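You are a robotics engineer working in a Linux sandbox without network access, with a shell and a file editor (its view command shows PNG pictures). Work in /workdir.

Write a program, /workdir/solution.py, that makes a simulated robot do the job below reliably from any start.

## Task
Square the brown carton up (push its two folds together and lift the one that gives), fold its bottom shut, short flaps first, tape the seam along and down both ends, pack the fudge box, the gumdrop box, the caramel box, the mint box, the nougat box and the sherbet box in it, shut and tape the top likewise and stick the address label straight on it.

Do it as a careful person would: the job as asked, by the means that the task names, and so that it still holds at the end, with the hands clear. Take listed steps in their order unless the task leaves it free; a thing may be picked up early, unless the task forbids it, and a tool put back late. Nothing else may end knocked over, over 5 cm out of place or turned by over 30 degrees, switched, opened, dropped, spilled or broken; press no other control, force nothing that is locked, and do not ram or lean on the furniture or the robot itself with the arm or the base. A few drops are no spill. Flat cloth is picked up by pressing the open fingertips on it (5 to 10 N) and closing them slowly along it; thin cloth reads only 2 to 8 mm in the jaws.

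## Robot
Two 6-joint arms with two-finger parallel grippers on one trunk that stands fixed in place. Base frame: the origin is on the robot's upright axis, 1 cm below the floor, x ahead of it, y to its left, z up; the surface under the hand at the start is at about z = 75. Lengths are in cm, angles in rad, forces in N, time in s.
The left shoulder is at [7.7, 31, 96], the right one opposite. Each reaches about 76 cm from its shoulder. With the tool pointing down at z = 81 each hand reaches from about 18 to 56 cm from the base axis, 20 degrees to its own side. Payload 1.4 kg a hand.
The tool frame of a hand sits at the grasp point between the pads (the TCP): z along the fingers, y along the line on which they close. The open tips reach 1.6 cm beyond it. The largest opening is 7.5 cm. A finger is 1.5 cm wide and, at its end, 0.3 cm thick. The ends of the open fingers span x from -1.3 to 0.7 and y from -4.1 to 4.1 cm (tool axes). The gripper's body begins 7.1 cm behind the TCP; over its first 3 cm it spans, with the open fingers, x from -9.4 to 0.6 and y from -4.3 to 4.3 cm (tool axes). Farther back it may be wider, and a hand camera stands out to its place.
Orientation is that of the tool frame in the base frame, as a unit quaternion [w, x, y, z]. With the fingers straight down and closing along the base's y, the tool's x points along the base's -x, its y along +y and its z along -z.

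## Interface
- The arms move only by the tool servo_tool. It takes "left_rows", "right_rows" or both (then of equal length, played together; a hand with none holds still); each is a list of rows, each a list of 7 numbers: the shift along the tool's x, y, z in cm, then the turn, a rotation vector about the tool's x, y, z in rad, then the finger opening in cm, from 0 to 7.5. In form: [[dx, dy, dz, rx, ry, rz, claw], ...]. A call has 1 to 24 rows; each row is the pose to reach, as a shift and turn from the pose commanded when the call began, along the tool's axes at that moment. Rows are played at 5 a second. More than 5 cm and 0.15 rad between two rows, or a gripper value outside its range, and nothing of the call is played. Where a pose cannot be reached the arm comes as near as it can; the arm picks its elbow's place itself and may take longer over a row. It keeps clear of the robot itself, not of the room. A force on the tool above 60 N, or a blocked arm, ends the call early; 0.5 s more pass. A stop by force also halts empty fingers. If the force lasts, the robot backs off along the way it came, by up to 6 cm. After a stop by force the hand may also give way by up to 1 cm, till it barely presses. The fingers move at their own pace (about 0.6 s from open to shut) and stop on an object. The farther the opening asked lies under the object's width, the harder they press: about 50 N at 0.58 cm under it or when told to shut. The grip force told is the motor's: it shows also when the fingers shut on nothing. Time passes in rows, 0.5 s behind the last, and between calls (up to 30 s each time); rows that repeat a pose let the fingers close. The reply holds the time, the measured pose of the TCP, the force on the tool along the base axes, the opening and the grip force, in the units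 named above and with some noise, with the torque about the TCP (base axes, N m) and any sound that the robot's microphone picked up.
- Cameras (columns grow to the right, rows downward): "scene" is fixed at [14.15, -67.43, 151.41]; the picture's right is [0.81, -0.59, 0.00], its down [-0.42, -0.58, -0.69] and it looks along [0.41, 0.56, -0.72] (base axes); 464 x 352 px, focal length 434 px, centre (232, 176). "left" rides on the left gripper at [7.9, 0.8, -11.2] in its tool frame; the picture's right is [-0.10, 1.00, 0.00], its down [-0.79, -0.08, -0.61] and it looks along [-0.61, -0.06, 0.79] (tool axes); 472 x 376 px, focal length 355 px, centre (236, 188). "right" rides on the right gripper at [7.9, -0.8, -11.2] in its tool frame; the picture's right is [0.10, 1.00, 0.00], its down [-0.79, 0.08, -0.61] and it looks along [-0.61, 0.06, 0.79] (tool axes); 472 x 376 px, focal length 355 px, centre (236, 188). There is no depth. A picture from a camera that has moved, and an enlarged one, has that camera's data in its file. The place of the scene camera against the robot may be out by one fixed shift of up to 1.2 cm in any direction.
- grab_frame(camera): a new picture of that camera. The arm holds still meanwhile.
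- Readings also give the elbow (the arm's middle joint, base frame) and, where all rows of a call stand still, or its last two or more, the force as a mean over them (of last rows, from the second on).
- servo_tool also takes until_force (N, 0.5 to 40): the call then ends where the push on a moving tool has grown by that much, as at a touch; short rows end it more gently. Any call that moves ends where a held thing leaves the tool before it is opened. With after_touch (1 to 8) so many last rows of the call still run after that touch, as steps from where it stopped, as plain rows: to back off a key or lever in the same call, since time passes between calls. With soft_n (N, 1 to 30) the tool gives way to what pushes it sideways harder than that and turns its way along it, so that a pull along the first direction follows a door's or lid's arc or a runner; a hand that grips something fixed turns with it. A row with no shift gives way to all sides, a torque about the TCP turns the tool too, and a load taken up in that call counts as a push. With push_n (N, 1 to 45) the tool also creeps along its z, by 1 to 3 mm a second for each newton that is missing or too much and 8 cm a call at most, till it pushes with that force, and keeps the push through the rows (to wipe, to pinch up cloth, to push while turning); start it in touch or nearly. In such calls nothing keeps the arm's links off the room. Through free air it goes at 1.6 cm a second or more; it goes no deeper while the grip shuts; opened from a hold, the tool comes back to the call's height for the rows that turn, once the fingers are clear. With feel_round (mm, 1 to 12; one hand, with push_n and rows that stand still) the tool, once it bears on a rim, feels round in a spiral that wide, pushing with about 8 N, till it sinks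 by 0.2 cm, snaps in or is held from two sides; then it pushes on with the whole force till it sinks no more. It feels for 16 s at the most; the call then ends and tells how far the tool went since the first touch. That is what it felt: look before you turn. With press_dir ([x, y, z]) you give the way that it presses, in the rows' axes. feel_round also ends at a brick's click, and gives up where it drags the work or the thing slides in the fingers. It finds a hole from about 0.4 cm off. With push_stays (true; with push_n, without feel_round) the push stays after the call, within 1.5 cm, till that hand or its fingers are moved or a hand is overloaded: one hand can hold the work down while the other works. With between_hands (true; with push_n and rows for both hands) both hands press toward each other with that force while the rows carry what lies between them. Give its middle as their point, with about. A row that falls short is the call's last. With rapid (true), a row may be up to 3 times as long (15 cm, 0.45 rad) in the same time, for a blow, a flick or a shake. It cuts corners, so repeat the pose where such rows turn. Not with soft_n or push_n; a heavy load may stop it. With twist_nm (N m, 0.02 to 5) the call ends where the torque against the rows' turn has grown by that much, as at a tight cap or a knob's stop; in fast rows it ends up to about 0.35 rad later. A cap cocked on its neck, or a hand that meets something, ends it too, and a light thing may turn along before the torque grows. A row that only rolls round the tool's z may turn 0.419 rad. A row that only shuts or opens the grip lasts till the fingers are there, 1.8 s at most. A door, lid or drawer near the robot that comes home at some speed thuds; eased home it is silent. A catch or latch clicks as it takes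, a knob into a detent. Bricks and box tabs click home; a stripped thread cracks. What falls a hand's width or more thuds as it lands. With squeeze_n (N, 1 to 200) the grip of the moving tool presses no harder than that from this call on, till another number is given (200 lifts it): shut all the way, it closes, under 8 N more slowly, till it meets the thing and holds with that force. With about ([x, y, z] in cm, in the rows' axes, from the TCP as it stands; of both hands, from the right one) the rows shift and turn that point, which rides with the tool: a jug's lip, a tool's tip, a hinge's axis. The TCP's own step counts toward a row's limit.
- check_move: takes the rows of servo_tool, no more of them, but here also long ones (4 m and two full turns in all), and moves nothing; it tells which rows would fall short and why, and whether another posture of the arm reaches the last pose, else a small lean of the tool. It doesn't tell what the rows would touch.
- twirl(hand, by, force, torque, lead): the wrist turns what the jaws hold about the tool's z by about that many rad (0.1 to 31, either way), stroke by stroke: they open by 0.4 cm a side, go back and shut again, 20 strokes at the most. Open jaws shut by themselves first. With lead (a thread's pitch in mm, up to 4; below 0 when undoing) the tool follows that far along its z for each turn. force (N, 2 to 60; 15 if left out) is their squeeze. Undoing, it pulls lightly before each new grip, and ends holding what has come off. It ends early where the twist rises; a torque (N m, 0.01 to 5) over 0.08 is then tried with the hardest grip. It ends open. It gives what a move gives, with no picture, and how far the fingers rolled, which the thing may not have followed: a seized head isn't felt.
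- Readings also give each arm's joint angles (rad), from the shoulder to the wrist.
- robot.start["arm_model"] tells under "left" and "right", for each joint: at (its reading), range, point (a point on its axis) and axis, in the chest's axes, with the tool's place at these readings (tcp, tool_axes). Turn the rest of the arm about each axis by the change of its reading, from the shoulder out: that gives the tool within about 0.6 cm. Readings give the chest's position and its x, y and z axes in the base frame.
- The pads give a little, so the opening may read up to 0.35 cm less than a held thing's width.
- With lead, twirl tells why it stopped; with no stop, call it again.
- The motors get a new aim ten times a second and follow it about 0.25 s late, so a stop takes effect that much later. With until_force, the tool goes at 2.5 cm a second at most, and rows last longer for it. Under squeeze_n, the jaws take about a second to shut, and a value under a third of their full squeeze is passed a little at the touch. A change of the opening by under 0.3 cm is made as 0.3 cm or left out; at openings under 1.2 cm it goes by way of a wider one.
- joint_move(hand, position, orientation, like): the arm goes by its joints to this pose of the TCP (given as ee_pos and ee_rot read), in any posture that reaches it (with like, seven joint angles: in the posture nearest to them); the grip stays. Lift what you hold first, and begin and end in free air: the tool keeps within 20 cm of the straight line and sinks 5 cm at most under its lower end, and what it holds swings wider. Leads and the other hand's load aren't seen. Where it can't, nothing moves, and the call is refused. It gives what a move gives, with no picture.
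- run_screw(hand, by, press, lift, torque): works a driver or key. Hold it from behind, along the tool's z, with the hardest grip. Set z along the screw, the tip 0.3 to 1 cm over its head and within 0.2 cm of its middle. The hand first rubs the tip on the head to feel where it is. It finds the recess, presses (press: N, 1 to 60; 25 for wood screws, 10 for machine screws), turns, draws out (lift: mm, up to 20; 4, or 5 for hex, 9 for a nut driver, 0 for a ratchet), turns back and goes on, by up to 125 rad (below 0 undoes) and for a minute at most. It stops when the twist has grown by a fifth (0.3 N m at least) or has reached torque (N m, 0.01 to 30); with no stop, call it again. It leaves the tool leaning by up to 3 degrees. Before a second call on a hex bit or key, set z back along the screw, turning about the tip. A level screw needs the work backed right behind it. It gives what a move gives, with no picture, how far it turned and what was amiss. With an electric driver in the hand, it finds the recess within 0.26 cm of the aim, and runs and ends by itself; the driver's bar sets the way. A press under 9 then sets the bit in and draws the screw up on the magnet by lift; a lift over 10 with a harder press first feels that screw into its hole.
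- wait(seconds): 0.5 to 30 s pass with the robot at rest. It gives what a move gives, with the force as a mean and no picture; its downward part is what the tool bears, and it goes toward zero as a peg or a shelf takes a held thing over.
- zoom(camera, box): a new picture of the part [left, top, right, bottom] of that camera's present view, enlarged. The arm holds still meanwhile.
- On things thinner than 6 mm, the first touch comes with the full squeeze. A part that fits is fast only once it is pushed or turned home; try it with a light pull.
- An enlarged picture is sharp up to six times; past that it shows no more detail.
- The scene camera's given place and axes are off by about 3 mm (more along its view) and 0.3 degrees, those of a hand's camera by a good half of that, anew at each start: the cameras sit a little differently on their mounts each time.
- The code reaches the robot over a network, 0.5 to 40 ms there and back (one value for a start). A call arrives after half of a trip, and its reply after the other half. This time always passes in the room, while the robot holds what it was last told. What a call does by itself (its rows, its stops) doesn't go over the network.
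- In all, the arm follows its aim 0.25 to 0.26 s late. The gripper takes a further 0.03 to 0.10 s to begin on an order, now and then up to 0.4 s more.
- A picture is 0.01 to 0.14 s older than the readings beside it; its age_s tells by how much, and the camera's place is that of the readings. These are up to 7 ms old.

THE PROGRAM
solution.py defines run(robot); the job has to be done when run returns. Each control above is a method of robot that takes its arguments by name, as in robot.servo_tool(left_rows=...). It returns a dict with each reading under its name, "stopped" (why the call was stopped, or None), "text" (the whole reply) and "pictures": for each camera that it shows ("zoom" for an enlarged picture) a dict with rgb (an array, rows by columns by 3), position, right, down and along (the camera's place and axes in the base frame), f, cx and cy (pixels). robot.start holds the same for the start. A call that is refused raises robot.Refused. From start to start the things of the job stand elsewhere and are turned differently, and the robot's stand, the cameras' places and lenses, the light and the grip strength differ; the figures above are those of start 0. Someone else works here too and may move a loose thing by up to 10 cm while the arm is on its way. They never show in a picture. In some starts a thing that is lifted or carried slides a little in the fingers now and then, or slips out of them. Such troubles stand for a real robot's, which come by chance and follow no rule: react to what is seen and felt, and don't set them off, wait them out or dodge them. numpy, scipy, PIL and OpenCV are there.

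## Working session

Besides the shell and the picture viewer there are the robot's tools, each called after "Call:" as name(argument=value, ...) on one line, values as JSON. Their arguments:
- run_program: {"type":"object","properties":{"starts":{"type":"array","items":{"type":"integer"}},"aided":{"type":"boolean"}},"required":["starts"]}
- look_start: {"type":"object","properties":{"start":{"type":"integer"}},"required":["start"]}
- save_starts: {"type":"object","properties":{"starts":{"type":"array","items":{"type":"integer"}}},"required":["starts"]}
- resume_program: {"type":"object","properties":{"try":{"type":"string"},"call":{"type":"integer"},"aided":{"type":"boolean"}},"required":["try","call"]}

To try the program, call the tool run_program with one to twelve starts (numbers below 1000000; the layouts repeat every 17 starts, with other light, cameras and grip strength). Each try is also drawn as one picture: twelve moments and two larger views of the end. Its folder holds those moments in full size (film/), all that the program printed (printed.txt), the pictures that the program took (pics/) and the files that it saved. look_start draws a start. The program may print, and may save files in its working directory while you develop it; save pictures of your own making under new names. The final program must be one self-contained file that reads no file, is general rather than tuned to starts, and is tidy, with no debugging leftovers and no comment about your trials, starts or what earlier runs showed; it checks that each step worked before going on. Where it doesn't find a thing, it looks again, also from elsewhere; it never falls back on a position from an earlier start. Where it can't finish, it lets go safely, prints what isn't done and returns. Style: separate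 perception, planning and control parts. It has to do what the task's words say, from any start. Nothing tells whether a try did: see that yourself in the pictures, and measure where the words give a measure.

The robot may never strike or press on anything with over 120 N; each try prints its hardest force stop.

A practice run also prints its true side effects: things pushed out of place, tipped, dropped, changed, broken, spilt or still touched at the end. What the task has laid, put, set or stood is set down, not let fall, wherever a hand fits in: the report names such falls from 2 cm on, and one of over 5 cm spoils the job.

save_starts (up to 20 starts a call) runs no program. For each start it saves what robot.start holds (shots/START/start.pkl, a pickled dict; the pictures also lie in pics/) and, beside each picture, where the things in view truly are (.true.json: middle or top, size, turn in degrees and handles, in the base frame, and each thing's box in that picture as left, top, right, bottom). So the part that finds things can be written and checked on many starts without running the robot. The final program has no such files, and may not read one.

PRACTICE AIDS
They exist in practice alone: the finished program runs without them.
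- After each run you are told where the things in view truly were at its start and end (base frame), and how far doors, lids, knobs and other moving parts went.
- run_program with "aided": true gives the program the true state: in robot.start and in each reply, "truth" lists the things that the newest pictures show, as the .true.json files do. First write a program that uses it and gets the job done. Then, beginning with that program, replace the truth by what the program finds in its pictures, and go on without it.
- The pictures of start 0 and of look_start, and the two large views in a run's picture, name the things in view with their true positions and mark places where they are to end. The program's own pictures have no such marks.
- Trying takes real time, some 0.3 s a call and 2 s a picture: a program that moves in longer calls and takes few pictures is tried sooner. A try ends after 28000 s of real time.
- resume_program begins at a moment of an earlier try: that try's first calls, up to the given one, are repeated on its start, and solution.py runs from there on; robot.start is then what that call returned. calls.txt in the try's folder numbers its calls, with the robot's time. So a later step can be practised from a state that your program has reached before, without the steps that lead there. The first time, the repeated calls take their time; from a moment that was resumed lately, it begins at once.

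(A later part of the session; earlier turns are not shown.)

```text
truly, at the start (base frame, cm): fudge box middle [40.7, 34.8, 76.5], turned 86.0 degrees; gumdrop box middle [27.9, 14.9, 76.2], turned -171.0 degrees; caramel box middle [46.1, 46.8, 76.4], turned -153.0 degrees; mint box middle [56.2, 37.7, 75.9], turned 46.0 degrees; nougat box middle [30.0, 36.3, 76.2], turned -84.0 degrees; sherbet box middle [57.1, 48.2, 76.3], turned -173.0 degrees; address label middle [69.7, -22.1, 82.3], turned -104.0 degrees; brown carton back bottom flap middle [41.6, 0.3, 76.0], turned to 0.0 degrees (shut 90.0, open 0.0); brown carton right bottom flap middle [42.2, -3.1, 75.3], turned to -0.0 degrees (shut 90.0, open 0.0); brown carton front bottom flap middle [40.3, 17.3, 75.0], turned to 0.0 degrees (shut 90.0, open 0.0); brown carton back wall middle [50.9, 1.0, 76.0], turned to 178.0 degrees (shut 90.0, open 0.0); brown carton left bottom flap middle [40.4, 20.8, 75.7], turned to 0.0 degrees (shut 90.0, open 0.0); brown carton left wall middle [49.4, 21.5, 75.7], turned to 2.0 degrees (shut 90.0, open 0.0); brown carton back top flap middle [60.3, 1.7, 76.0], turned to 0.0 degrees (shut 90.0, open 0.0); red tape gun middle [47.4, -31.0, 77.7], turned 13.0 degrees; brown carton front top flap middle [59.0, 18.7, 75.0], turned to 0.0 degrees (shut 90.0, open 0.0)
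truly, at the end (base frame, cm): brown carton middle [49.0, 5.3, 80.0], turned -33.0 degrees; address label middle [47.1, 1.5, 85.3], turned -122.0 degrees
truly, parts that move: brown carton back bottom flap turns from 90 (shut) to 0 (open) degrees: 0 at the start, -20.2 to 90.5 on the way, 90 at the end; brown carton right bottom flap turns from 90 (shut) to 0 (open) degrees: -0 at the start, -0 to 157.3 on the way, 89.7 at the end; brown carton front bottom flap turns from 90 (shut) to 0 (open) degrees: 0 at the start, -3.2 to 90.4 on the way, 90 at the end; brown carton back wall turns from 90 (shut) to 0 (open) degrees: 178 at the start, 45 to 178 on the way, 91 at the end; brown carton left bottom flap turns from 90 (shut) to 0 (open) degrees: 0 at the start, -0.1 to 157.8 on the way, 89.7 at the end; brown carton left wall turns from 90 (shut) to 0 (open) degrees: 2 at the start, 2 to 135 on the way, 89 at the end; brown carton back top flap turns from 90 (shut) to 0 (open) degrees: 0 at the start, -2.7 to 90.3 on the way, 89.9 at the end; brown carton front top flap turns from 90 (shut) to 0 (open) degrees: 0 at the start, -19.5 to 90.4 on the way, 90.3 at the end
END  T(44.8,-2.3,-32) t0 c89 bt90 ft90 lt95 label [0.3 4.5 5.3] 0.7 [85.2, 85.3] gun (array([-0.3,  0.4,  0. ]), -1.0)

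start 157: the program ran to its end; ended at 2369 s after 1307 calls; force stops 0; side effects: none; picture: runs/115_start157/film.png
truly, at the start (base frame, cm): brown carton middle [40.3, -9.7, 74.9], turned -92.0 degrees; fudge box middle [31.1, 8.1, 76.5], turned 19.0 degrees; brown carton inside top [35.8, -9.5, 83.5], turned -92.0 degrees; gumdrop box middle [43.0, 9.1, 76.1], turned -100.0 degrees; caramel box middle [63.5, -10.9, 76.4], turned -90.0 degrees; mint box middle [44.9, 27.9, 75.8], turned -153.0 degrees; nougat box middle [60.0, 2.7, 76.1], turned 16.0 degrees; sherbet box middle [55.2, 23.7, 76.3], turned 161.0 degrees; address label middle [56.9, -45.9, 82.2], turned -92.0 degrees; brown carton front bottom flap middle [30.9, -9.3, 74.9], turned to 0.0 degrees (shut 90.0, open 0.0); brown carton left bottom flap middle [31.4, -5.8, 75.6], turned to 0.0 degrees (shut 90.0, open 0.0); brown carton back bottom flap middle [30.2, -26.3, 75.8], turned to 0.0 degrees (shut 90.0, open 0.0); brown carton left wall middle [40.4, -6.2, 75.6], turned to 2.0 degrees (shut 90.0, open 0.0); brown carton back wall middle [39.6, -26.7, 75.8], turned to 178.0 degrees (shut 90.0, open 0.0); brown carton front top flap middle [49.6, -10.0, 74.9], turned to 0.0 degrees (shut 90.0, open 0.0); brown carton left top flap middle [49.4, -6.5, 75.6], turned to 0.0 degrees (shut 90.0, open 0.0)
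truly, at the end (base frame, cm): brown carton middle [57.6, -13.2, 79.9], turned -40.0 degrees; address label middle [49.9, -23.1, 85.2], turned 48.0 degrees
truly, parts that move: brown carton front bottom flap turns from 90 (shut) to 0 (open) degrees: 0 at the start, -3.1 to 90.4 on the way, 90 at the end; brown carton left bottom flap turns from 90 (shut) to 0 (open) degrees: 0 at the start, 0 to 158.7 on the way, 89.7 at the end; brown carton back bottom flap turns from 90 (shut) to 0 (open) degrees: 0 at the start, -24.3 to 90.5 on the way, 90 at the end; brown carton left wall turns from 90 (shut) to 0 (open) degrees: 2 at the start, 2 to 128.6 on the way, 88.6 at the end; brown carton back wall turns from 90 (shut) to 0 (open) degrees: 178 at the start, 45 to 178 on the way, 91.4 at the end; brown carton front top flap turns from 90 (shut) to 0 (open) degrees: 0 at the start, -21.2 to 90.3 on the way, 90.1 at the end; brown carton left top flap turns from 90 (shut) to 0 (open) degrees: 0 at the start, -34.8 to 153.7 on the way, 92.1 at the end; brown carton back top flap turns from 90 (shut) to 0 (open) degrees: 0 at the start, -0.6 to 90.3 on the way, 90.1 at the end
END  T(52.1,-19.7,-41) t0 c89 bt90 ft90 lt92 label [ 0.3 -3.8  5.3] -1.6 [85.2, 85.2] gun (array([0.7, 0.2, 0. ]), 0.0)
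```

```bash
cd /workdir && ls runs | tail -15 && wc -l src/*.py && cat dev.json
```

```text
114_start130
114_start140
114_start144
115_start133
115_start140
115_start142
115_start145
115_start150
115_start151
115_start152
115_start153
115_start154
115_start155
115_start156
115_start157
   163 src/a_geometry.py
   145 src/b_arm.py
   258 src/c_things.py
   234 src/d_vision.py
   100 src/d_w_calib.py
   248 src/e_find.py
   174 src/f_planning.py
   566 src/g_plans.py
   200 src/h_control.py
   260 src/i_eyes.py
  1009 src/j_job.py
   166 src/z_dev.py
  3523 total
{}
```

```bash
cd /workdir && grep -v "let_go\|draw_back\|sync" runs/115_start145/log.txt | awk '/^#6/{f=1} f' | cut -c1-200 | head -120
```

```text
#6 fold the long  @490 5s
   498 . take_gun:14 | r tip 34.1 -38.0 5.5 lag 0.1 0.2 -0.0 F 0 -1 1 g7.5/0
   500 . take_gun:17 | r tip 34.2 -37.9 0.4 lag 0.2 0.2 0.1 F -3 0 2 g7.5/0
   502 . take_gun:21 | r tip 34.1 -37.8 10.3 lag 0.7 1.2 2.3 F -4 0 -5 g2.2/52
   508 seen [ 0.9  0.  -0. ] gun centre [ 1.1 -0.9 -0.2] handle [ 7.1 -0.9 -0.2] roller [18.2 -0.4  7.7]  T(44.6,-11.2,-43) t0 c90 bb54 fb53 lb96 rb94
   510 start gun centre [ 0.  -0.3 -0.1] handle [ 5.9 -0.3 -0.1] roller [17.9  0.  -6. ]  T(44.6,-11.2,-43) t0 c90 bb54 fb53 lb96 rb94
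   512 . hold_down:5 | l tip -9.0 -0.2 25.0 lag -0.0 0.2 0.3 F 8 -1 3 g7.5/0
   513 . hold_down:8 | l tip -9.1 0.1 18.6 lag -5.3 0.4 -5.9 F 1 0 18 g7.4/0
      514 [15.6 -5.7 98. ] [15.3 -0.1 -5.8]
      515 [14.6 -5.7 98. ] [14.3 -0.  -5.6]
      516 [13.6 -5.7 98.  -5.5] [13.1 -0.  -5.6]
      517 [13.6 -0.5 98.  -5.5 -1. ] [11.5 -0.1 -0.1]
      518 [13.6  1.2 98.  -2.5 -1. ] [10.8 -0.5  1.5]
      519 [13.6  1.6 98.  -3.  -1. ] [ 8.9 -0.3  2.3]
      520 [ 8.9  1.2 98.  -0.7 12.5] [ 7.8 -0.8  0.5]
      521 [ 5.5  1.2 98.  -1.3 12.5] [ 4.9 -0.1  0.5]
      522 [ 2.   1.2 98.  -1.3 12.5] [ 1.3 -0.   0.5]
   523 . lift_off:4 | l tip -8.7 -0.1 19.3 lag -0.4 0.1 -0.7 F 4 1 0 g7.5/0
   525 half gun centre [-0.7 -0.2  0.1] handle [ 5.3 -0.3  0.1] roller [ 1.2 -0.   0.5]  T(44.5,-11.2,-43) t0 c90 bb91 fb91 lb96 rb95
   528 . hold_down:5 | l tip -3.9 6.0 22.3 lag -0.1 0.0 0.1 F 4 2 0 g0.0/38
   529 . hold_down:8 | l tip -4.2 6.2 18.2 lag -2.0 2.1 -10.4 F -3 -1 18 g0.0/38
      530 [-1.4  1.2 85.  -1.  12.5] [-2.1 -0.3  0.5]
      531 [-4.9  1.2 72.  -1.  11.5] [-5.3  0.2  0.5]
      532 [-8.3  1.2 59.  -1.  10.5] [-8.5  0.3  0.5]
      533 [-11.8   1.2  46.   -1.    9.5] [-14.   -1.1  -3.8]
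      534 [-14.1   1.2  46. ] [-14.1   1.    1.2]
      535 [-14.1  -6.8  42. ] [-14.1   0.8  -6.7]
      536 [-13.6  -6.8  42.    5.5   0.5] [-12.6  -0.5  -6.5]
      537 [-13.6  -9.8  43.    5.5   1. ] [-12.7  -0.1  -9.7]
      538 [-13.6 -10.8  55.    5.5   0.5] [-14.1   2.   -8.8]
   [539] heard: snap
      539 [-16.6 -10.8  55. ] [-16.7   0.5 -10.7]
      540 [-17.6   8.   70. ] [-17.8   0.3   8. ]
   541 . lift_off:4 | l tip -3.9 6.2 19.1 lag -0.3 -0.1 -0.9 F 6 4 -0 g0.0/38
   543 end gun centre [-0.2 -0.7  0. ] handle [ 5.8 -0.9  0.1] roller [-17.8   0.4   8. ]  T(44.5,-11.1,-43) t0 c90 bb91 fb90 lb96 rb95
   547 . lay_gun:3 | r tip 34.5 -38.2 0.6 lag -0.3 -0.2 -0.1 F -4 1 0 g2.2/52
   549 . lay_gun:6 | r tip 34.0 -38.3 9.3 lag 0.2 -0.0 0.2 F -1 0 -1 g6.0/0
  556 see(44.4,-11.1,-43) c91 N90 R96 F90 L96 | T(44.5,-11.1,-43) t0 c90 bb91 fb90 lb96 rb95
   tape [nan nan nan  0. 42. 39. 34. 35. 35. 33. 37. 39.  2.  2.  0.]
   tape [nan nan nan  1. 50. 49. 34. 40. 43. 43. 40. 39.  2.  2.  0.]
   tape [18. 19.  1.  1. 50. 49. 34. 40. 43. 43. 40. 40.  2.  2.  0.]
   578 . take_gun:14 | r tip 34.6 -37.3 5.4 lag 0.1 0.1 0.1 F -0 -0 2 g7.5/0
   580 . take_gun:17 | r tip 34.6 -37.2 0.4 lag 0.1 0.1 0.2 F -0 -0 1 g7.5/0
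   582 . take_gun:21 | r tip 34.6 -37.1 10.1 lag 0.8 1.0 2.5 F -3 0 -6 g2.2/52
   588 seen [ 0.8  0.  -0.1] gun centre [ 0.9 -0.9 -0.5] handle [ 6.8 -0.8 -0.4] roller [18.  -0.4  7.5]  T(44.5,-11.1,-43) t0 c90 bb91 fb90 lb96 rb95
   590 start gun centre [-0.3 -0.3 -0.2] handle [ 5.7 -0.3 -0.3] roller [17.8  0.1 -6.1]  T(44.5,-11.1,-43) t0 c90 bb91 fb90 lb96 rb95
   592 . hold_down:5 | l tip -8.9 -0.1 25.0 lag -0.1 0.1 0.4 F 2 -1 1 g7.5/0
   593 . hold_down:8 | l tip -10.4 -0.0 18.6 lag -4.1 0.5 -5.9 F -1 1 19 g7.5/0
      594 [15.6 -5.7 98. ] [15.3 -0.1 -5.8]
      595 [14.6 -5.7 98. ] [14.4 -0.1 -5.7]
      596 [13.6 -5.7 98.  -5.5] [13.1  0.  -5.6]
      597 [13.6 -0.5 98.  -5.5 -1. ] [ 9.3 -0.4  0.2]
      598 [13.6  1.2 98.  -2.5 -1. ] [ 9.9 -0.4  1.8]
      599 [13.6  1.6 98.  -3.  -1. ] [ 9.1 -0.2  2.2]
      600 [13.6  1.8 98.  -3.3 -1. ] [ 9.  -0.1  2.4]
      601 [13.6  2.2 98.  -3.6 -1. ] [8.8 0.  3.1]
      602 [13.6  2.8 98.  -4.  -1. ] [ 8.7 -0.   3.6]
   [606] heard: snap
   609 . lay_gun:3 | r tip 34.4 -38.0 0.6 lag -0.1 -0.2 -0.1 F -4 1 2 g2.2/52
   611 . lay_gun:6 | r tip 34.1 -38.1 9.3 lag 0.2 -0.0 0.2 F 1 0 -1 g6.0/0
Trying again: the roller does not get over the edge
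  621 see(44.5,-11.0,-44) c92 N89 R96 F90 L96 | T(44.6,-11.1,-43) t0 c90 bb91 fb90 lb96 rb95
   tape [nan nan nan -0. 42. 40. 38. 39. 40. 40. 40. 42.  1.  1. -0.]
   tape [18. 20. -1.  0. 42. 40. 42. 43. 42. 42. 40. 42.  1.  1. -0.]
   tape [18. 20. -1.  0. 51. 54. 52. 54. 42. 42. 40. 42.  1.  1.  1.]
   643 . take_gun:14 | r tip 35.3 -37.1 5.4 lag -0.0 -0.0 0.1 F -0 1 0 g7.5/0
   645 . take_gun:17 | r tip 35.2 -37.2 0.5 lag 0.0 -0.0 0.1 F -1 1 1 g7.5/0
   647 . take_gun:21 | r tip 35.3 -36.9 10.4 lag 0.6 0.9 2.2 F 5 -1 -6 g2.2/52
   653 seen [0.8 0.  0.1] gun centre [ 0.5 -0.5 -0.1] handle [ 6.5 -0.5 -0.1] roller [17.7  0.1  8.4]  T(44.6,-11.1,-44) t0 c90 bb91 fb90 lb96 rb95
   655 start gun centre [-0.4 -0.2 -0.3] handle [ 5.6 -0.2 -0.3] roller [17.6  0.  -5.9]  T(44.6,-11.1,-44) t0 c90 bb91 fb90 lb96 rb95
   657 . hold_down:5 | l tip -9.0 -0.1 24.9 lag -0.0 0.1 0.5 F 3 0 1 g7.5/0
   658 . hold_down:8 | l tip -10.4 0.0 18.6 lag -4.0 0.3 -5.9 F -2 1 17 g7.5/0
      659 [15.6 -5.7 98. ] [15.3 -0.1 -5.7]
      660 [14.6 -5.7 98. ] [14.4  0.1 -5.7]
      661 [13.6 -5.7 98.  -5.5] [13.   0.  -5.6]
      662 [13.6 -0.5 98.  -5.5 -1. ] [ 9.2 -0.6  0.4]
      663 [13.6  1.2 98.  -2.5 -1. ] [ 9.9 -0.2  1.7]
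      664 [13.6  1.6 98.  -3.  -1. ] [ 9.1 -0.3  2.1]
      665 [13.6  1.8 98.  -3.3 -1. ] [ 9.  -0.   2.5]
      666 [13.6  2.2 98.  -3.6 -1. ] [ 8.9 -0.1  2.9]
      667 [13.6  2.8 98.  -4.  -1. ] [ 8.6 -0.2  3.6]
   [671] heard: snap
   674 . lay_gun:3 | r tip 35.0 -37.8 0.5 lag -0.0 0.2 -0.0 F -1 -0 0 g2.2/52
   676 . lay_gun:6 | r tip 34.9 -37.8 9.3 lag 0.1 0.1 0.2 F 3 0 -0 g6.0/0
Trying again: the roller does not get over the edge
  686 see(44.5,-11.0,-44) c92 N90 R96 F84 L96 | T(44.6,-11.1,-44) t0 c90 bb91 fb90 lb96 rb95
   tape [nan nan nan -0. 41. 40. 44. 38. 38. 40. 41. 42. -1. -1. -0.]
   tape [19. 21.  0.  0. 41. 40. 44. 43. 42. 40. 41. 42. -1. -1. -0.]
   tape [19. 21.  0.  0. 51. 54. 54. 54. 42. 40. 41. 42.  0. -0.  0.]
   708 . take_gun:14 | r tip 35.1 -37.8 5.5 lag 0.1 0.0 -0.0 F -2 1 0 g7.5/0
   710 . take_gun:17 | r tip 35.1 -37.9 0.4 lag 0.1 0.1 0.1 F 1 -0 2 g7.5/0
   712 . take_gun:21 | r tip 35.1 -37.7 10.2 lag 0.6 1.0 2.4 F 1 0 -4 g2.2/51
   718 seen [1.3 0.  0.2] gun centre [ 0.9 -1.  -0.3] handle [ 6.8 -0.8 -0.4] roller [18.3 -0.2  7.9]  T(44.6,-11.1,-44) t0 c90 bb91 fb90 lb96 rb95
   720 start gun centre [-0.8 -0.3 -0.2] handle [ 5.2 -0.3 -0.1] roller [17.7 -0.1 -6. ]  T(44.6,-11.1,-44) t0 c90 bb91 fb90 lb96 rb95
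   722 . hold_down:5 | l tip -8.9 -0.2 25.1 lag -0.1 0.2 0.3 F 4 -0 2 g7.5/0
   723 . hold_down:8 | l tip -10.4 0.0 18.6 lag -4.1 0.3 -5.9 F -0 1 19 g7.5/0
      724 [15.6 -5.7 98. ] [15.3 -0.1 -5.8]
      725 [14.6 -5.7 98. ] [14.4  0.1 -5.7]
      726 [13.6 -5.7 98.  -5.5] [12.9 -0.1 -5.7]
      727 [13.6 -0.5 98.  -5.5 -1. ] [ 9.2 -0.6  0.1]
      728 [13.6  1.2 98.  -2.5 -1. ] [10.  -0.3  1.8]
      729 [13.6  1.6 98.  -3.  -1. ] [ 8.9 -0.2  2.2]
      730 [13.6  1.8 98.  -3.3 -1. ] [ 8.8 -0.1  2.7]
      731 [13.6  2.2 98.  -3.6 -1. ] [ 8.8 -0.   2.8]
      732 [13.6  2.8 98.  -4.  -1. ] [8.5 0.  3.7]
   [736] heard: snap
   739 . lay_gun:3 | r tip 35.0 -38.1 0.4 lag -0.0 0.2 0.0 F -3 1 1 g2.2/52
   741 . lay_gun:6 | r tip 34.9 -38.1 9.2 lag 0.1 0.1 0.2 F -2 -1 -1 g6.0/0
Trying again: the roller does not get over the edge
  751 see(44.5,-11.0,-44) c92 N90 R96 F85 L96 | T(44.5,-11.1,-44) t0 c90 bb91 fb90 lb96 rb95
   tape [nan nan nan  0. 41. 40. 38. 42. 39. 40. 40. 42.  0. -1. -0.]
   tape [20. 20. -0.  0. 41. 40. 40. 43. 42. 40. 40. 42.  0. -1. -0.]
   tape [20. 20. -0.  0. 52. 53. 53. 54. 42. 40. 40. 42.  1. -0. -0.]
   773 . take_gun:14 | r tip 35.2 -37.9 5.5 lag 0.0 0.1 0.0 F -1 0 2 g7.5/0
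   775 . take_gun:17 | r tip 35.2 -37.9 0.4 lag 0.1 0.2 0.1 F -1 0 0 g7.5/0
   777 . take_gun:21 | r tip 35.2 -37.7 10.3 lag 0.6 1.0 2.3 F -0 0 -6 g2.2/52
   783 seen [ 0.  0. -0.] gun centre [ 0.4 -0.6 -0.1] handle [ 6.4 -0.6 -0.1] roller [17.7  0.1  9. ]  T(44.5,-11.1,-44) t0 c90 bb91 fb90 lb96 rb95
   785 start gun centre [ 0.1 -0.3 -0.2] handle [ 6.1 -0.3 -0.2] roller [17.7  0.1 -6. ]  T(44.5,-11.1,-44) t0 c90 bb91 fb90 lb96 rb95
   787 . hold_down:5 | l tip -8.9 -0.1 25.8 lag -0.1 0.1 -0.4 F 3 -1 2 g7.5/0
   788 . hold_down:8 | l tip -10.4 -0.1 18.6 lag -4.1 0.4 -5.9 F -1 1 20 g7.5/0
```

```bash
cd /workdir && ./show Taper
```

```text
# j_job.py
class Taper(GunHandler, Erector):
    """Runs one strip of tape up the right end, along the seam and down the left end."""
    PRESS = 12.5

    def roller(self):
        """The roller's place in the carton's frame, with heights counted from the shut flaps."""
        carton = self.place.carton
        return apply(inverse(carton.frame) @ self.hands.tool('right') @ inverse(self.grasp), Gun.ROLLER) - carton.top * UP

    def roller_aim(self, along, up, dip, push=0., press=0.):
        carton = self.place.carton
        return self.bearing_gun(pose(carton.way(*self.trim)) @ gun_on_seam(carton, along, carton.top + up, dip),
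                                carton.way(push, 0, -press))

    def roll(self, *stations):
        """Lead the roller through the stations, then learn how far it has strayed from the seam."""
        self.hands.move(right=[self.roller_aim(*station) for station in stations], step=1, turn=0.08)
        self.trim[1] -= 0.5 * np.clip(self.roller()[1], -0.6, 0.6)

    def gun_room(self, stations):
        """The room for the left hand while the gun goes through the stations."""
        carton = self.place.carton
        tools = [self.roller_aim(*station[:count]) for station in stations for count in (3, 5)]
        return replace(self.room(carton), balls=self.hands.arm['right'].swept(tools, 2.2, self.hands.load['right']))

    def tape_first_half(self):
        hands, carton, radius = self.hands, self.place.carton, Gun.ROLLER_RADIUS
        wall = carton.end + radius
        hold = plan_seam_hold(hands.arm['left'], carton, self.gun_room([(wall, radius, FIRST_DIP), (2, radius, FIRST_DIP)]))
        self.hold_down('left', hold, 16, OPEN, 7)
        self.place.carton = carton = replace(carton, N=90, F=90)
        self.roll((wall + 2, -TAB, FIRST_DIP))
        self.trim[2] = -0.7 * np.clip(self.roller()[2] + TAB, -1.5, 1.5)
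        self.roll((wall + 1, -TAB, FIRST_DIP))
        self.roll((wall, -TAB, FIRST_DIP), (wall, -TAB, FIRST_DIP, -5.5))
        self.roll((wall, 1 - TAB, FIRST_DIP, -5.5, -1), (wall, -0.5, FIRST_DIP, -5.5, -1))
        edge = self.roller()[0] - radius
        self.roll((wall, -0.5, FIRST_DIP, -2.5, -1), (wall, radius, FIRST_DIP, -2.5, -1))
        for up, push in ((0.3, -3), (0.6, -3.3), (1, -3.6), (1.6, -4)):
            if self.roller()[0] > edge + 0.1:
                self.roll((wall, radius + up, FIRST_DIP, push, -1))
        if self.roller()[0] > edge + 0.3:
            raise Trouble('the roller does not get over the edge')
        if self.roller()[0] < edge - 1.8:
            self.roll((edge - 1, radius + 0.3, FIRST_DIP))
        along = min(self.roller()[0], edge - 0.4)
        self.roll((along, radius, FIRST_DIP, -0.7, self.PRESS))
        for along in np.linspace(along, 2, 3)[1:]:
            self.roll((along, radius, FIRST_DIP, -1.3, self.PRESS))
        self.lift_off('left', 4)

    def tape_second_half(self):
        hands, carton, radius = self.hands, self.place.carton, Gun.ROLLER_RADIUS
        wall, dip = carton.end + radius, plan_last_dip(hands.arm['right'], carton, self.grasp, self.room())
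        stations = np.linspace((2, radius, FIRST_DIP), (0.6 - carton.end, radius, LAST_DIP), 5)
        room = self.gun_room([*stations, (-wall, -TAB, dip)]).plus(carton.blocks())
        self.hold_down('left', plan_late_hold(hands.arm['left'], carton, room), 18, 0, 4)
        for station, press in zip(stations[1:], np.linspace(self.PRESS, 9.5, 4)):
            self.roll((*station, -1, press))
        along, _, top = self.roller() - radius * UP
        self.roll((along, radius, LAST_DIP), (-wall - 0.5, radius, LAST_DIP))
        self.roll((-wall - 0.5, top - 1.7, dip))
        self.roll((-wall, top - 1.7, dip, 5.5, 0.5))
        self.roll((-wall, top + 1 - TAB, dip + 1, 5.5, 1))
        self.roll((-wall, top - TAB, CUTTING_DIP, 5.5, 0.5))
        self.roll((-wall, top - TAB, CUTTING_DIP), (-wall - 3, top - TAB, CUTTING_DIP))
        self.roll((-wall - 4, 8, 70))
        self.lift_off('left', 7)

    def hang_gun(self, most_slip):
        """Bring the roller before the right end, allowing for what the gun is seen to have slipped in the fingers."""
        hands, before = self.hands, self.place.carton.end + 6
        hands.travel('right', self.roller_aim(before, 8, FIRST_DIP), self.room(), step=3)
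        offset = self.eyes.look_at_roller(self.grasp)
        if norm(offset) > most_slip:
            raise Trouble('the tape gun does not hang as it should')
        if np.isfinite(offset).all():
            self.grasp = slipped(self.grasp, 0.8 * offset)
        hands.travel('right', self.roller_aim(before, -TAB, FIRST_DIP), self.room(), step=3)

    def lay_strip(self, spot, most_slip):
        """Until the gun is laid down, the flaps count as raised: they spring back if the tape has not taken."""
        hands, self.trim = self.hands, np.zeros(3)
        self.set_on_spot(spot)
        untaped = self.place.carton
        hands.travel('left', ASIDE['left'], self.room())
        with self.carrying_gun(True, self.gun_rest):
            self.hang_gun(most_slip)
            try:
                self.tape_first_half()
                self.tape_second_half()
                hands.travel('left', ASIDE['left'], self.room())
            finally:
                self.place.carton = untaped
        self.place.carton = replace(untaped, N=90, F=90)

    def tape(self):
        spot, slips = self.top_spot if self.place.carton.contents else self.spot, iter((2.2, 3, np.inf, np.inf, np.inf))
        self.shape(lambda carton: min(carton.N, carton.F) > 70 and self.eyes.look_at_tape(),
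                   lambda: self.lay_strip(spot, next(slips)), 5, N=14, F=14)
        self.place.carton = replace(self.place.carton, N=90, F=90)
        self.put_gun(self.gun_rest)
```

```bash
cd /workdir && for r in 115 113; do for d in runs/${r}_start*; do echo "== $d"; grep -A1 -E "^ +[0-9]+ \[[0-9. ]+ -5\.7 +98\. +-5\.5\]" $d/log.txt | grep -v "^--" | paste - - | cut -c1-150 | head -3; done; done
```

```text
== runs/115_start133
      917 [13.6 -5.7 98.  -5.5] [12.8 -0.1 -5.7]	      918 [13.6 -0.5 98.  -5.5 -1. ] [11.7 -0.1 -0.3]
      1540 [13.6 -5.7 98.  -5.5] [12.8 -0.1 -5.7]	      1541 [13.6 -0.5 98.  -5.5 -1. ] [12.3  0.1 -0.2]
== runs/115_start140
      676 [13.6 -5.7 98.  -5.5] [12.1 -0.2 -5.7]	      677 [13.6 -0.5 98.  -5.5 -1. ] [ 5.  -1.7  0.7]
      758 [13.6 -5.7 98.  -5.5] [13.2 -0.  -5.6]	      759 [13.6 -0.5 98.  -5.5 -1. ] [ 7.4 -0.8  1. ]
      822 [13.6 -5.7 98.  -5.5] [13.6 -0.2 -5.7]	      823 [13.6 -0.5 98.  -5.5 -1. ] [13.5  0.1 -0.3]
== runs/115_start142
      588 [13.7 -5.7 98.  -5.5] [12.4 -0.3 -5.6]	      589 [13.7 -0.5 98.  -5.5 -1. ] [12.3 -0.2 -0.3]
      681 [13.7 -5.7 98.  -5.5] [12.9 -0.2 -5.7]	      682 [13.7 -0.5 98.  -5.5 -1. ] [11.9  0.4  0.6]
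      1227 [13.7 -5.7 98.  -5.5] [12.4 -0.1 -5.7]	      1228 [13.7 -0.5 98.  -5.5 -1. ] [12.3  0.1 -0.4]
== runs/115_start145
      516 [13.6 -5.7 98.  -5.5] [13.1 -0.  -5.6]	      517 [13.6 -0.5 98.  -5.5 -1. ] [11.5 -0.1 -0.1]
      596 [13.6 -5.7 98.  -5.5] [13.1  0.  -5.6]	      597 [13.6 -0.5 98.  -5.5 -1. ] [ 9.3 -0.4  0.2]
      661 [13.6 -5.7 98.  -5.5] [13.   0.  -5.6]	      662 [13.6 -0.5 98.  -5.5 -1. ] [ 9.2 -0.6  0.4]
== runs/115_start150
== runs/115_start151
      427 [13.6 -5.7 98.  -5.5] [12.2 -0.3 -5.8]	      428 [13.6 -0.5 98.  -5.5 -1. ] [12.3 -0.  -0.5]
      1065 [13.6 -5.7 98.  -5.5] [12.1 -0.2 -5.9]	      1066 [13.6 -0.5 98.  -5.5 -1. ] [12.   0.2 -0.2]
== runs/115_start152
      546 [13.6 -5.7 98.  -5.5] [13.  -0.  -5.9]	      547 [13.6 -0.5 98.  -5.5 -1. ] [12.3 -0.3 -0.6]
      1062 [13.6 -5.7 98.  -5.5] [13.1 -0.  -5.8]	      1063 [13.6 -0.5 98.  -5.5 -1. ] [13.1  0.3 -0.4]
== runs/115_start153
      662 [13.5 -5.7 98.  -5.5] [12.9 -0.1 -5.7]	      663 [13.5 -0.5 98.  -5.5 -1. ] [12.8 -0.1  0. ]
      1227 [13.5 -5.7 98.  -5.5] [12.7 -0.1 -5.7]	      1228 [13.5 -0.5 98.  -5.5 -1. ] [12.6  0.1 -0.4]
== runs/115_start154
      510 [13.6 -5.7 98.  -5.5] [13.1 -0.1 -5.7]	      511 [13.6 -0.5 98.  -5.5 -1. ] [12.9 -0.  -0.4]
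      1015 [13.6 -5.7 98.  -5.5] [12.9 -0.2 -5.9]	      1016 [13.6 -0.5 98.  -5.5 -1. ] [12.9  0.1 -0.4]
== runs/115_start155
      572 [13.6 -5.7 98.  -5.5] [13.1 -0.1 -5.5]	      573 [13.6 -0.5 98.  -5.5 -1. ] [13.  -0.1 -0.4]
      1156 [13.6 -5.7 98.  -5.5] [13.  -0.2 -5.8]	      1157 [13.6 -0.5 98.  -5.5 -1. ] [13.   0.2 -0.4]
== runs/115_start156
      437 [13.6 -5.7 98.  -5.5] [12.8 -0.1 -5.6]	      438 [13.6 -0.5 98.  -5.5 -1. ] [12.1 -0.1 -0.1]
      990 [13.6 -5.7 98.  -5.5] [12.8 -0.2 -5.7]	      991 [13.6 -0.5 98.  -5.5 -1. ] [11.2  0.2  0.7]
== runs/115_start157
      551 [13.6 -5.7 98.  -5.5] [12.9 -0.1 -5.6]	      552 [13.6 -0.5 98.  -5.5 -1. ] [ 9.5 -0.3  0.6]
      645 [13.6 -5.7 98.  -5.5] [13.  -0.1 -5.7]	      646 [13.6 -0.5 98.  -5.5 -1. ] [12.8 -0.  -0.2]
      1123 [13.6 -5.7 98.  -5.5] [13.1 -0.1 -5.8]	      1124 [13.6 -0.5 98.  -5.5 -1. ] [12.9  0.3 -0.3]
== runs/113_start120
      707 [13.6 -5.7 98.  -5.5] [13.  -0.1 -6.1]	      708 [13.6 -0.5 98.  -5.5 -1. ] [12.9  0.  -0.4]
      1367 [13.6 -5.7 98.  -5.5] [12.8 -0.2 -5.7]	      1368 [13.6 -0.5 98.  -5.5 -1. ] [12.9  0.2 -0.4]
      1441 [13.6 -5.7 98.  -5.5] [12.9 -0.1 -5.9]	      1442 [13.6 -0.5 98.  -5.5 -1. ] [12.9  0.3 -0.4]
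== runs/113_start124
      487 [13.6 -5.7 98.  -5.5] [13.1 -0.2 -5.7]	      488 [13.6 -0.5 98.  -5.5 -1. ] [13.1  0.2 -0.2]
      1003 [13.6 -5.7 98.  -5.5] [13.1 -0.  -5.7]	      1004 [13.6 -0.5 98.  -5.5 -1. ] [13.   0.4 -0.4]
== runs/113_start130
      826 [13.7 -5.7 98.  -5.5] [13.5 -0.1 -5.6]	      827 [13.7 -0.5 98.  -5.5 -1. ] [13.7  0.2 -0.5]
      1582 [13.7 -5.7 98.  -5.5] [ 2.9 -2.3 -5. ]	      1583 [13.7 -0.5 98.  -5.5 -1. ] [ 3.3 -1.5  0.5]
      1670 [13.7 -5.7 98.  -5.5] [ 3.  -2.2 -4.9]	      1671 [13.7 -0.5 98.  -5.5 -1. ] [ 3.4 -1.3  0.6]
== runs/113_start133
== runs/113_start140
      605 [13.7 -5.7 98.  -5.5] [12.6 -0.1 -5.7]	      606 [13.7 -0.5 98.  -5.5 -1. ] [12.5 -0.1 -0.4]
      1155 [13.7 -5.7 98.  -5.5] [13.  -0.1 -5.9]	      1156 [13.7 -0.5 98.  -5.5 -1. ] [13.   0.1 -0.5]
== runs/113_start142
      588 [13.7 -5.7 98.  -5.5] [12.2 -0.4 -5.9]	      589 [13.7 -0.5 98.  -5.5 -1. ] [12.1 -0.  -0.4]
      714 [13.7 -5.7 98.  -5.5] [12.8 -0.1 -5.8]	      715 [13.7 -0.5 98.  -5.5 -1. ] [12.7 -0.2 -0.4]
      1276 [13.7 -5.7 98.  -5.5] [12.2 -0.3 -6. ]	      1277 [13.7 -0.5 98.  -5.5 -1. ] [12.1  0.1 -0.3]
== runs/113_start143
== runs/113_start144
      660 [13.6 -5.7 98.  -5.5] [13.4 -0.1 -5.7]	      661 [13.6 -0.5 98.  -5.5 -1. ] [13.3  0.2 -0.1]
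      1270 [13.6 -5.7 98.  -5.5] [13.3 -0.2 -5.9]	      1271 [13.6 -0.5 98.  -5.5 -1. ] [13.2  0.2 -0.2]
== runs/113_start145
      573 [13.6 -5.7 98.  -5.5] [13.1 -0.1 -5.8]	      574 [13.6 -0.5 98.  -5.5 -1. ] [11.7 -0.1 -0.2]
== runs/113_start146
      651 [13.6 -5.7 98.  -5.5] [12.9 -0.1 -6. ]	      652 [13.6 -0.5 98.  -5.5 -1. ] [12.7  0.  -0.4]
      1157 [13.6 -5.7 98.  -5.5] [12.8 -0.2 -5.9]	      1158 [13.6 -0.5 98.  -5.5 -1. ] [12.7  0.1 -0.4]
== runs/113_start148
      684 [13.6 -5.7 98.  -5.5] [12.8 -0.2 -5.8]	      685 [13.6 -0.5 98.  -5.5 -1. ] [12.7 -0.1 -0.4]
      1167 [13.6 -5.7 98.  -5.5] [12.6 -0.  -5.9]	      1168 [13.6 -0.5 98.  -5.5 -1. ] [12.4  0.2  0.6]
== runs/113_start149
      517 [13.6 -5.7 98.  -5.5] [12.8 -0.1 -5.7]	      518 [13.6 -0.5 98.  -5.5 -1. ] [12.7  0.  -0.4]
      1050 [13.6 -5.7 98.  -5.5] [13.  -0.1 -5.7]	      1051 [13.6 -0.5 98.  -5.5 -1. ] [12.9  0.3 -0.2]
```

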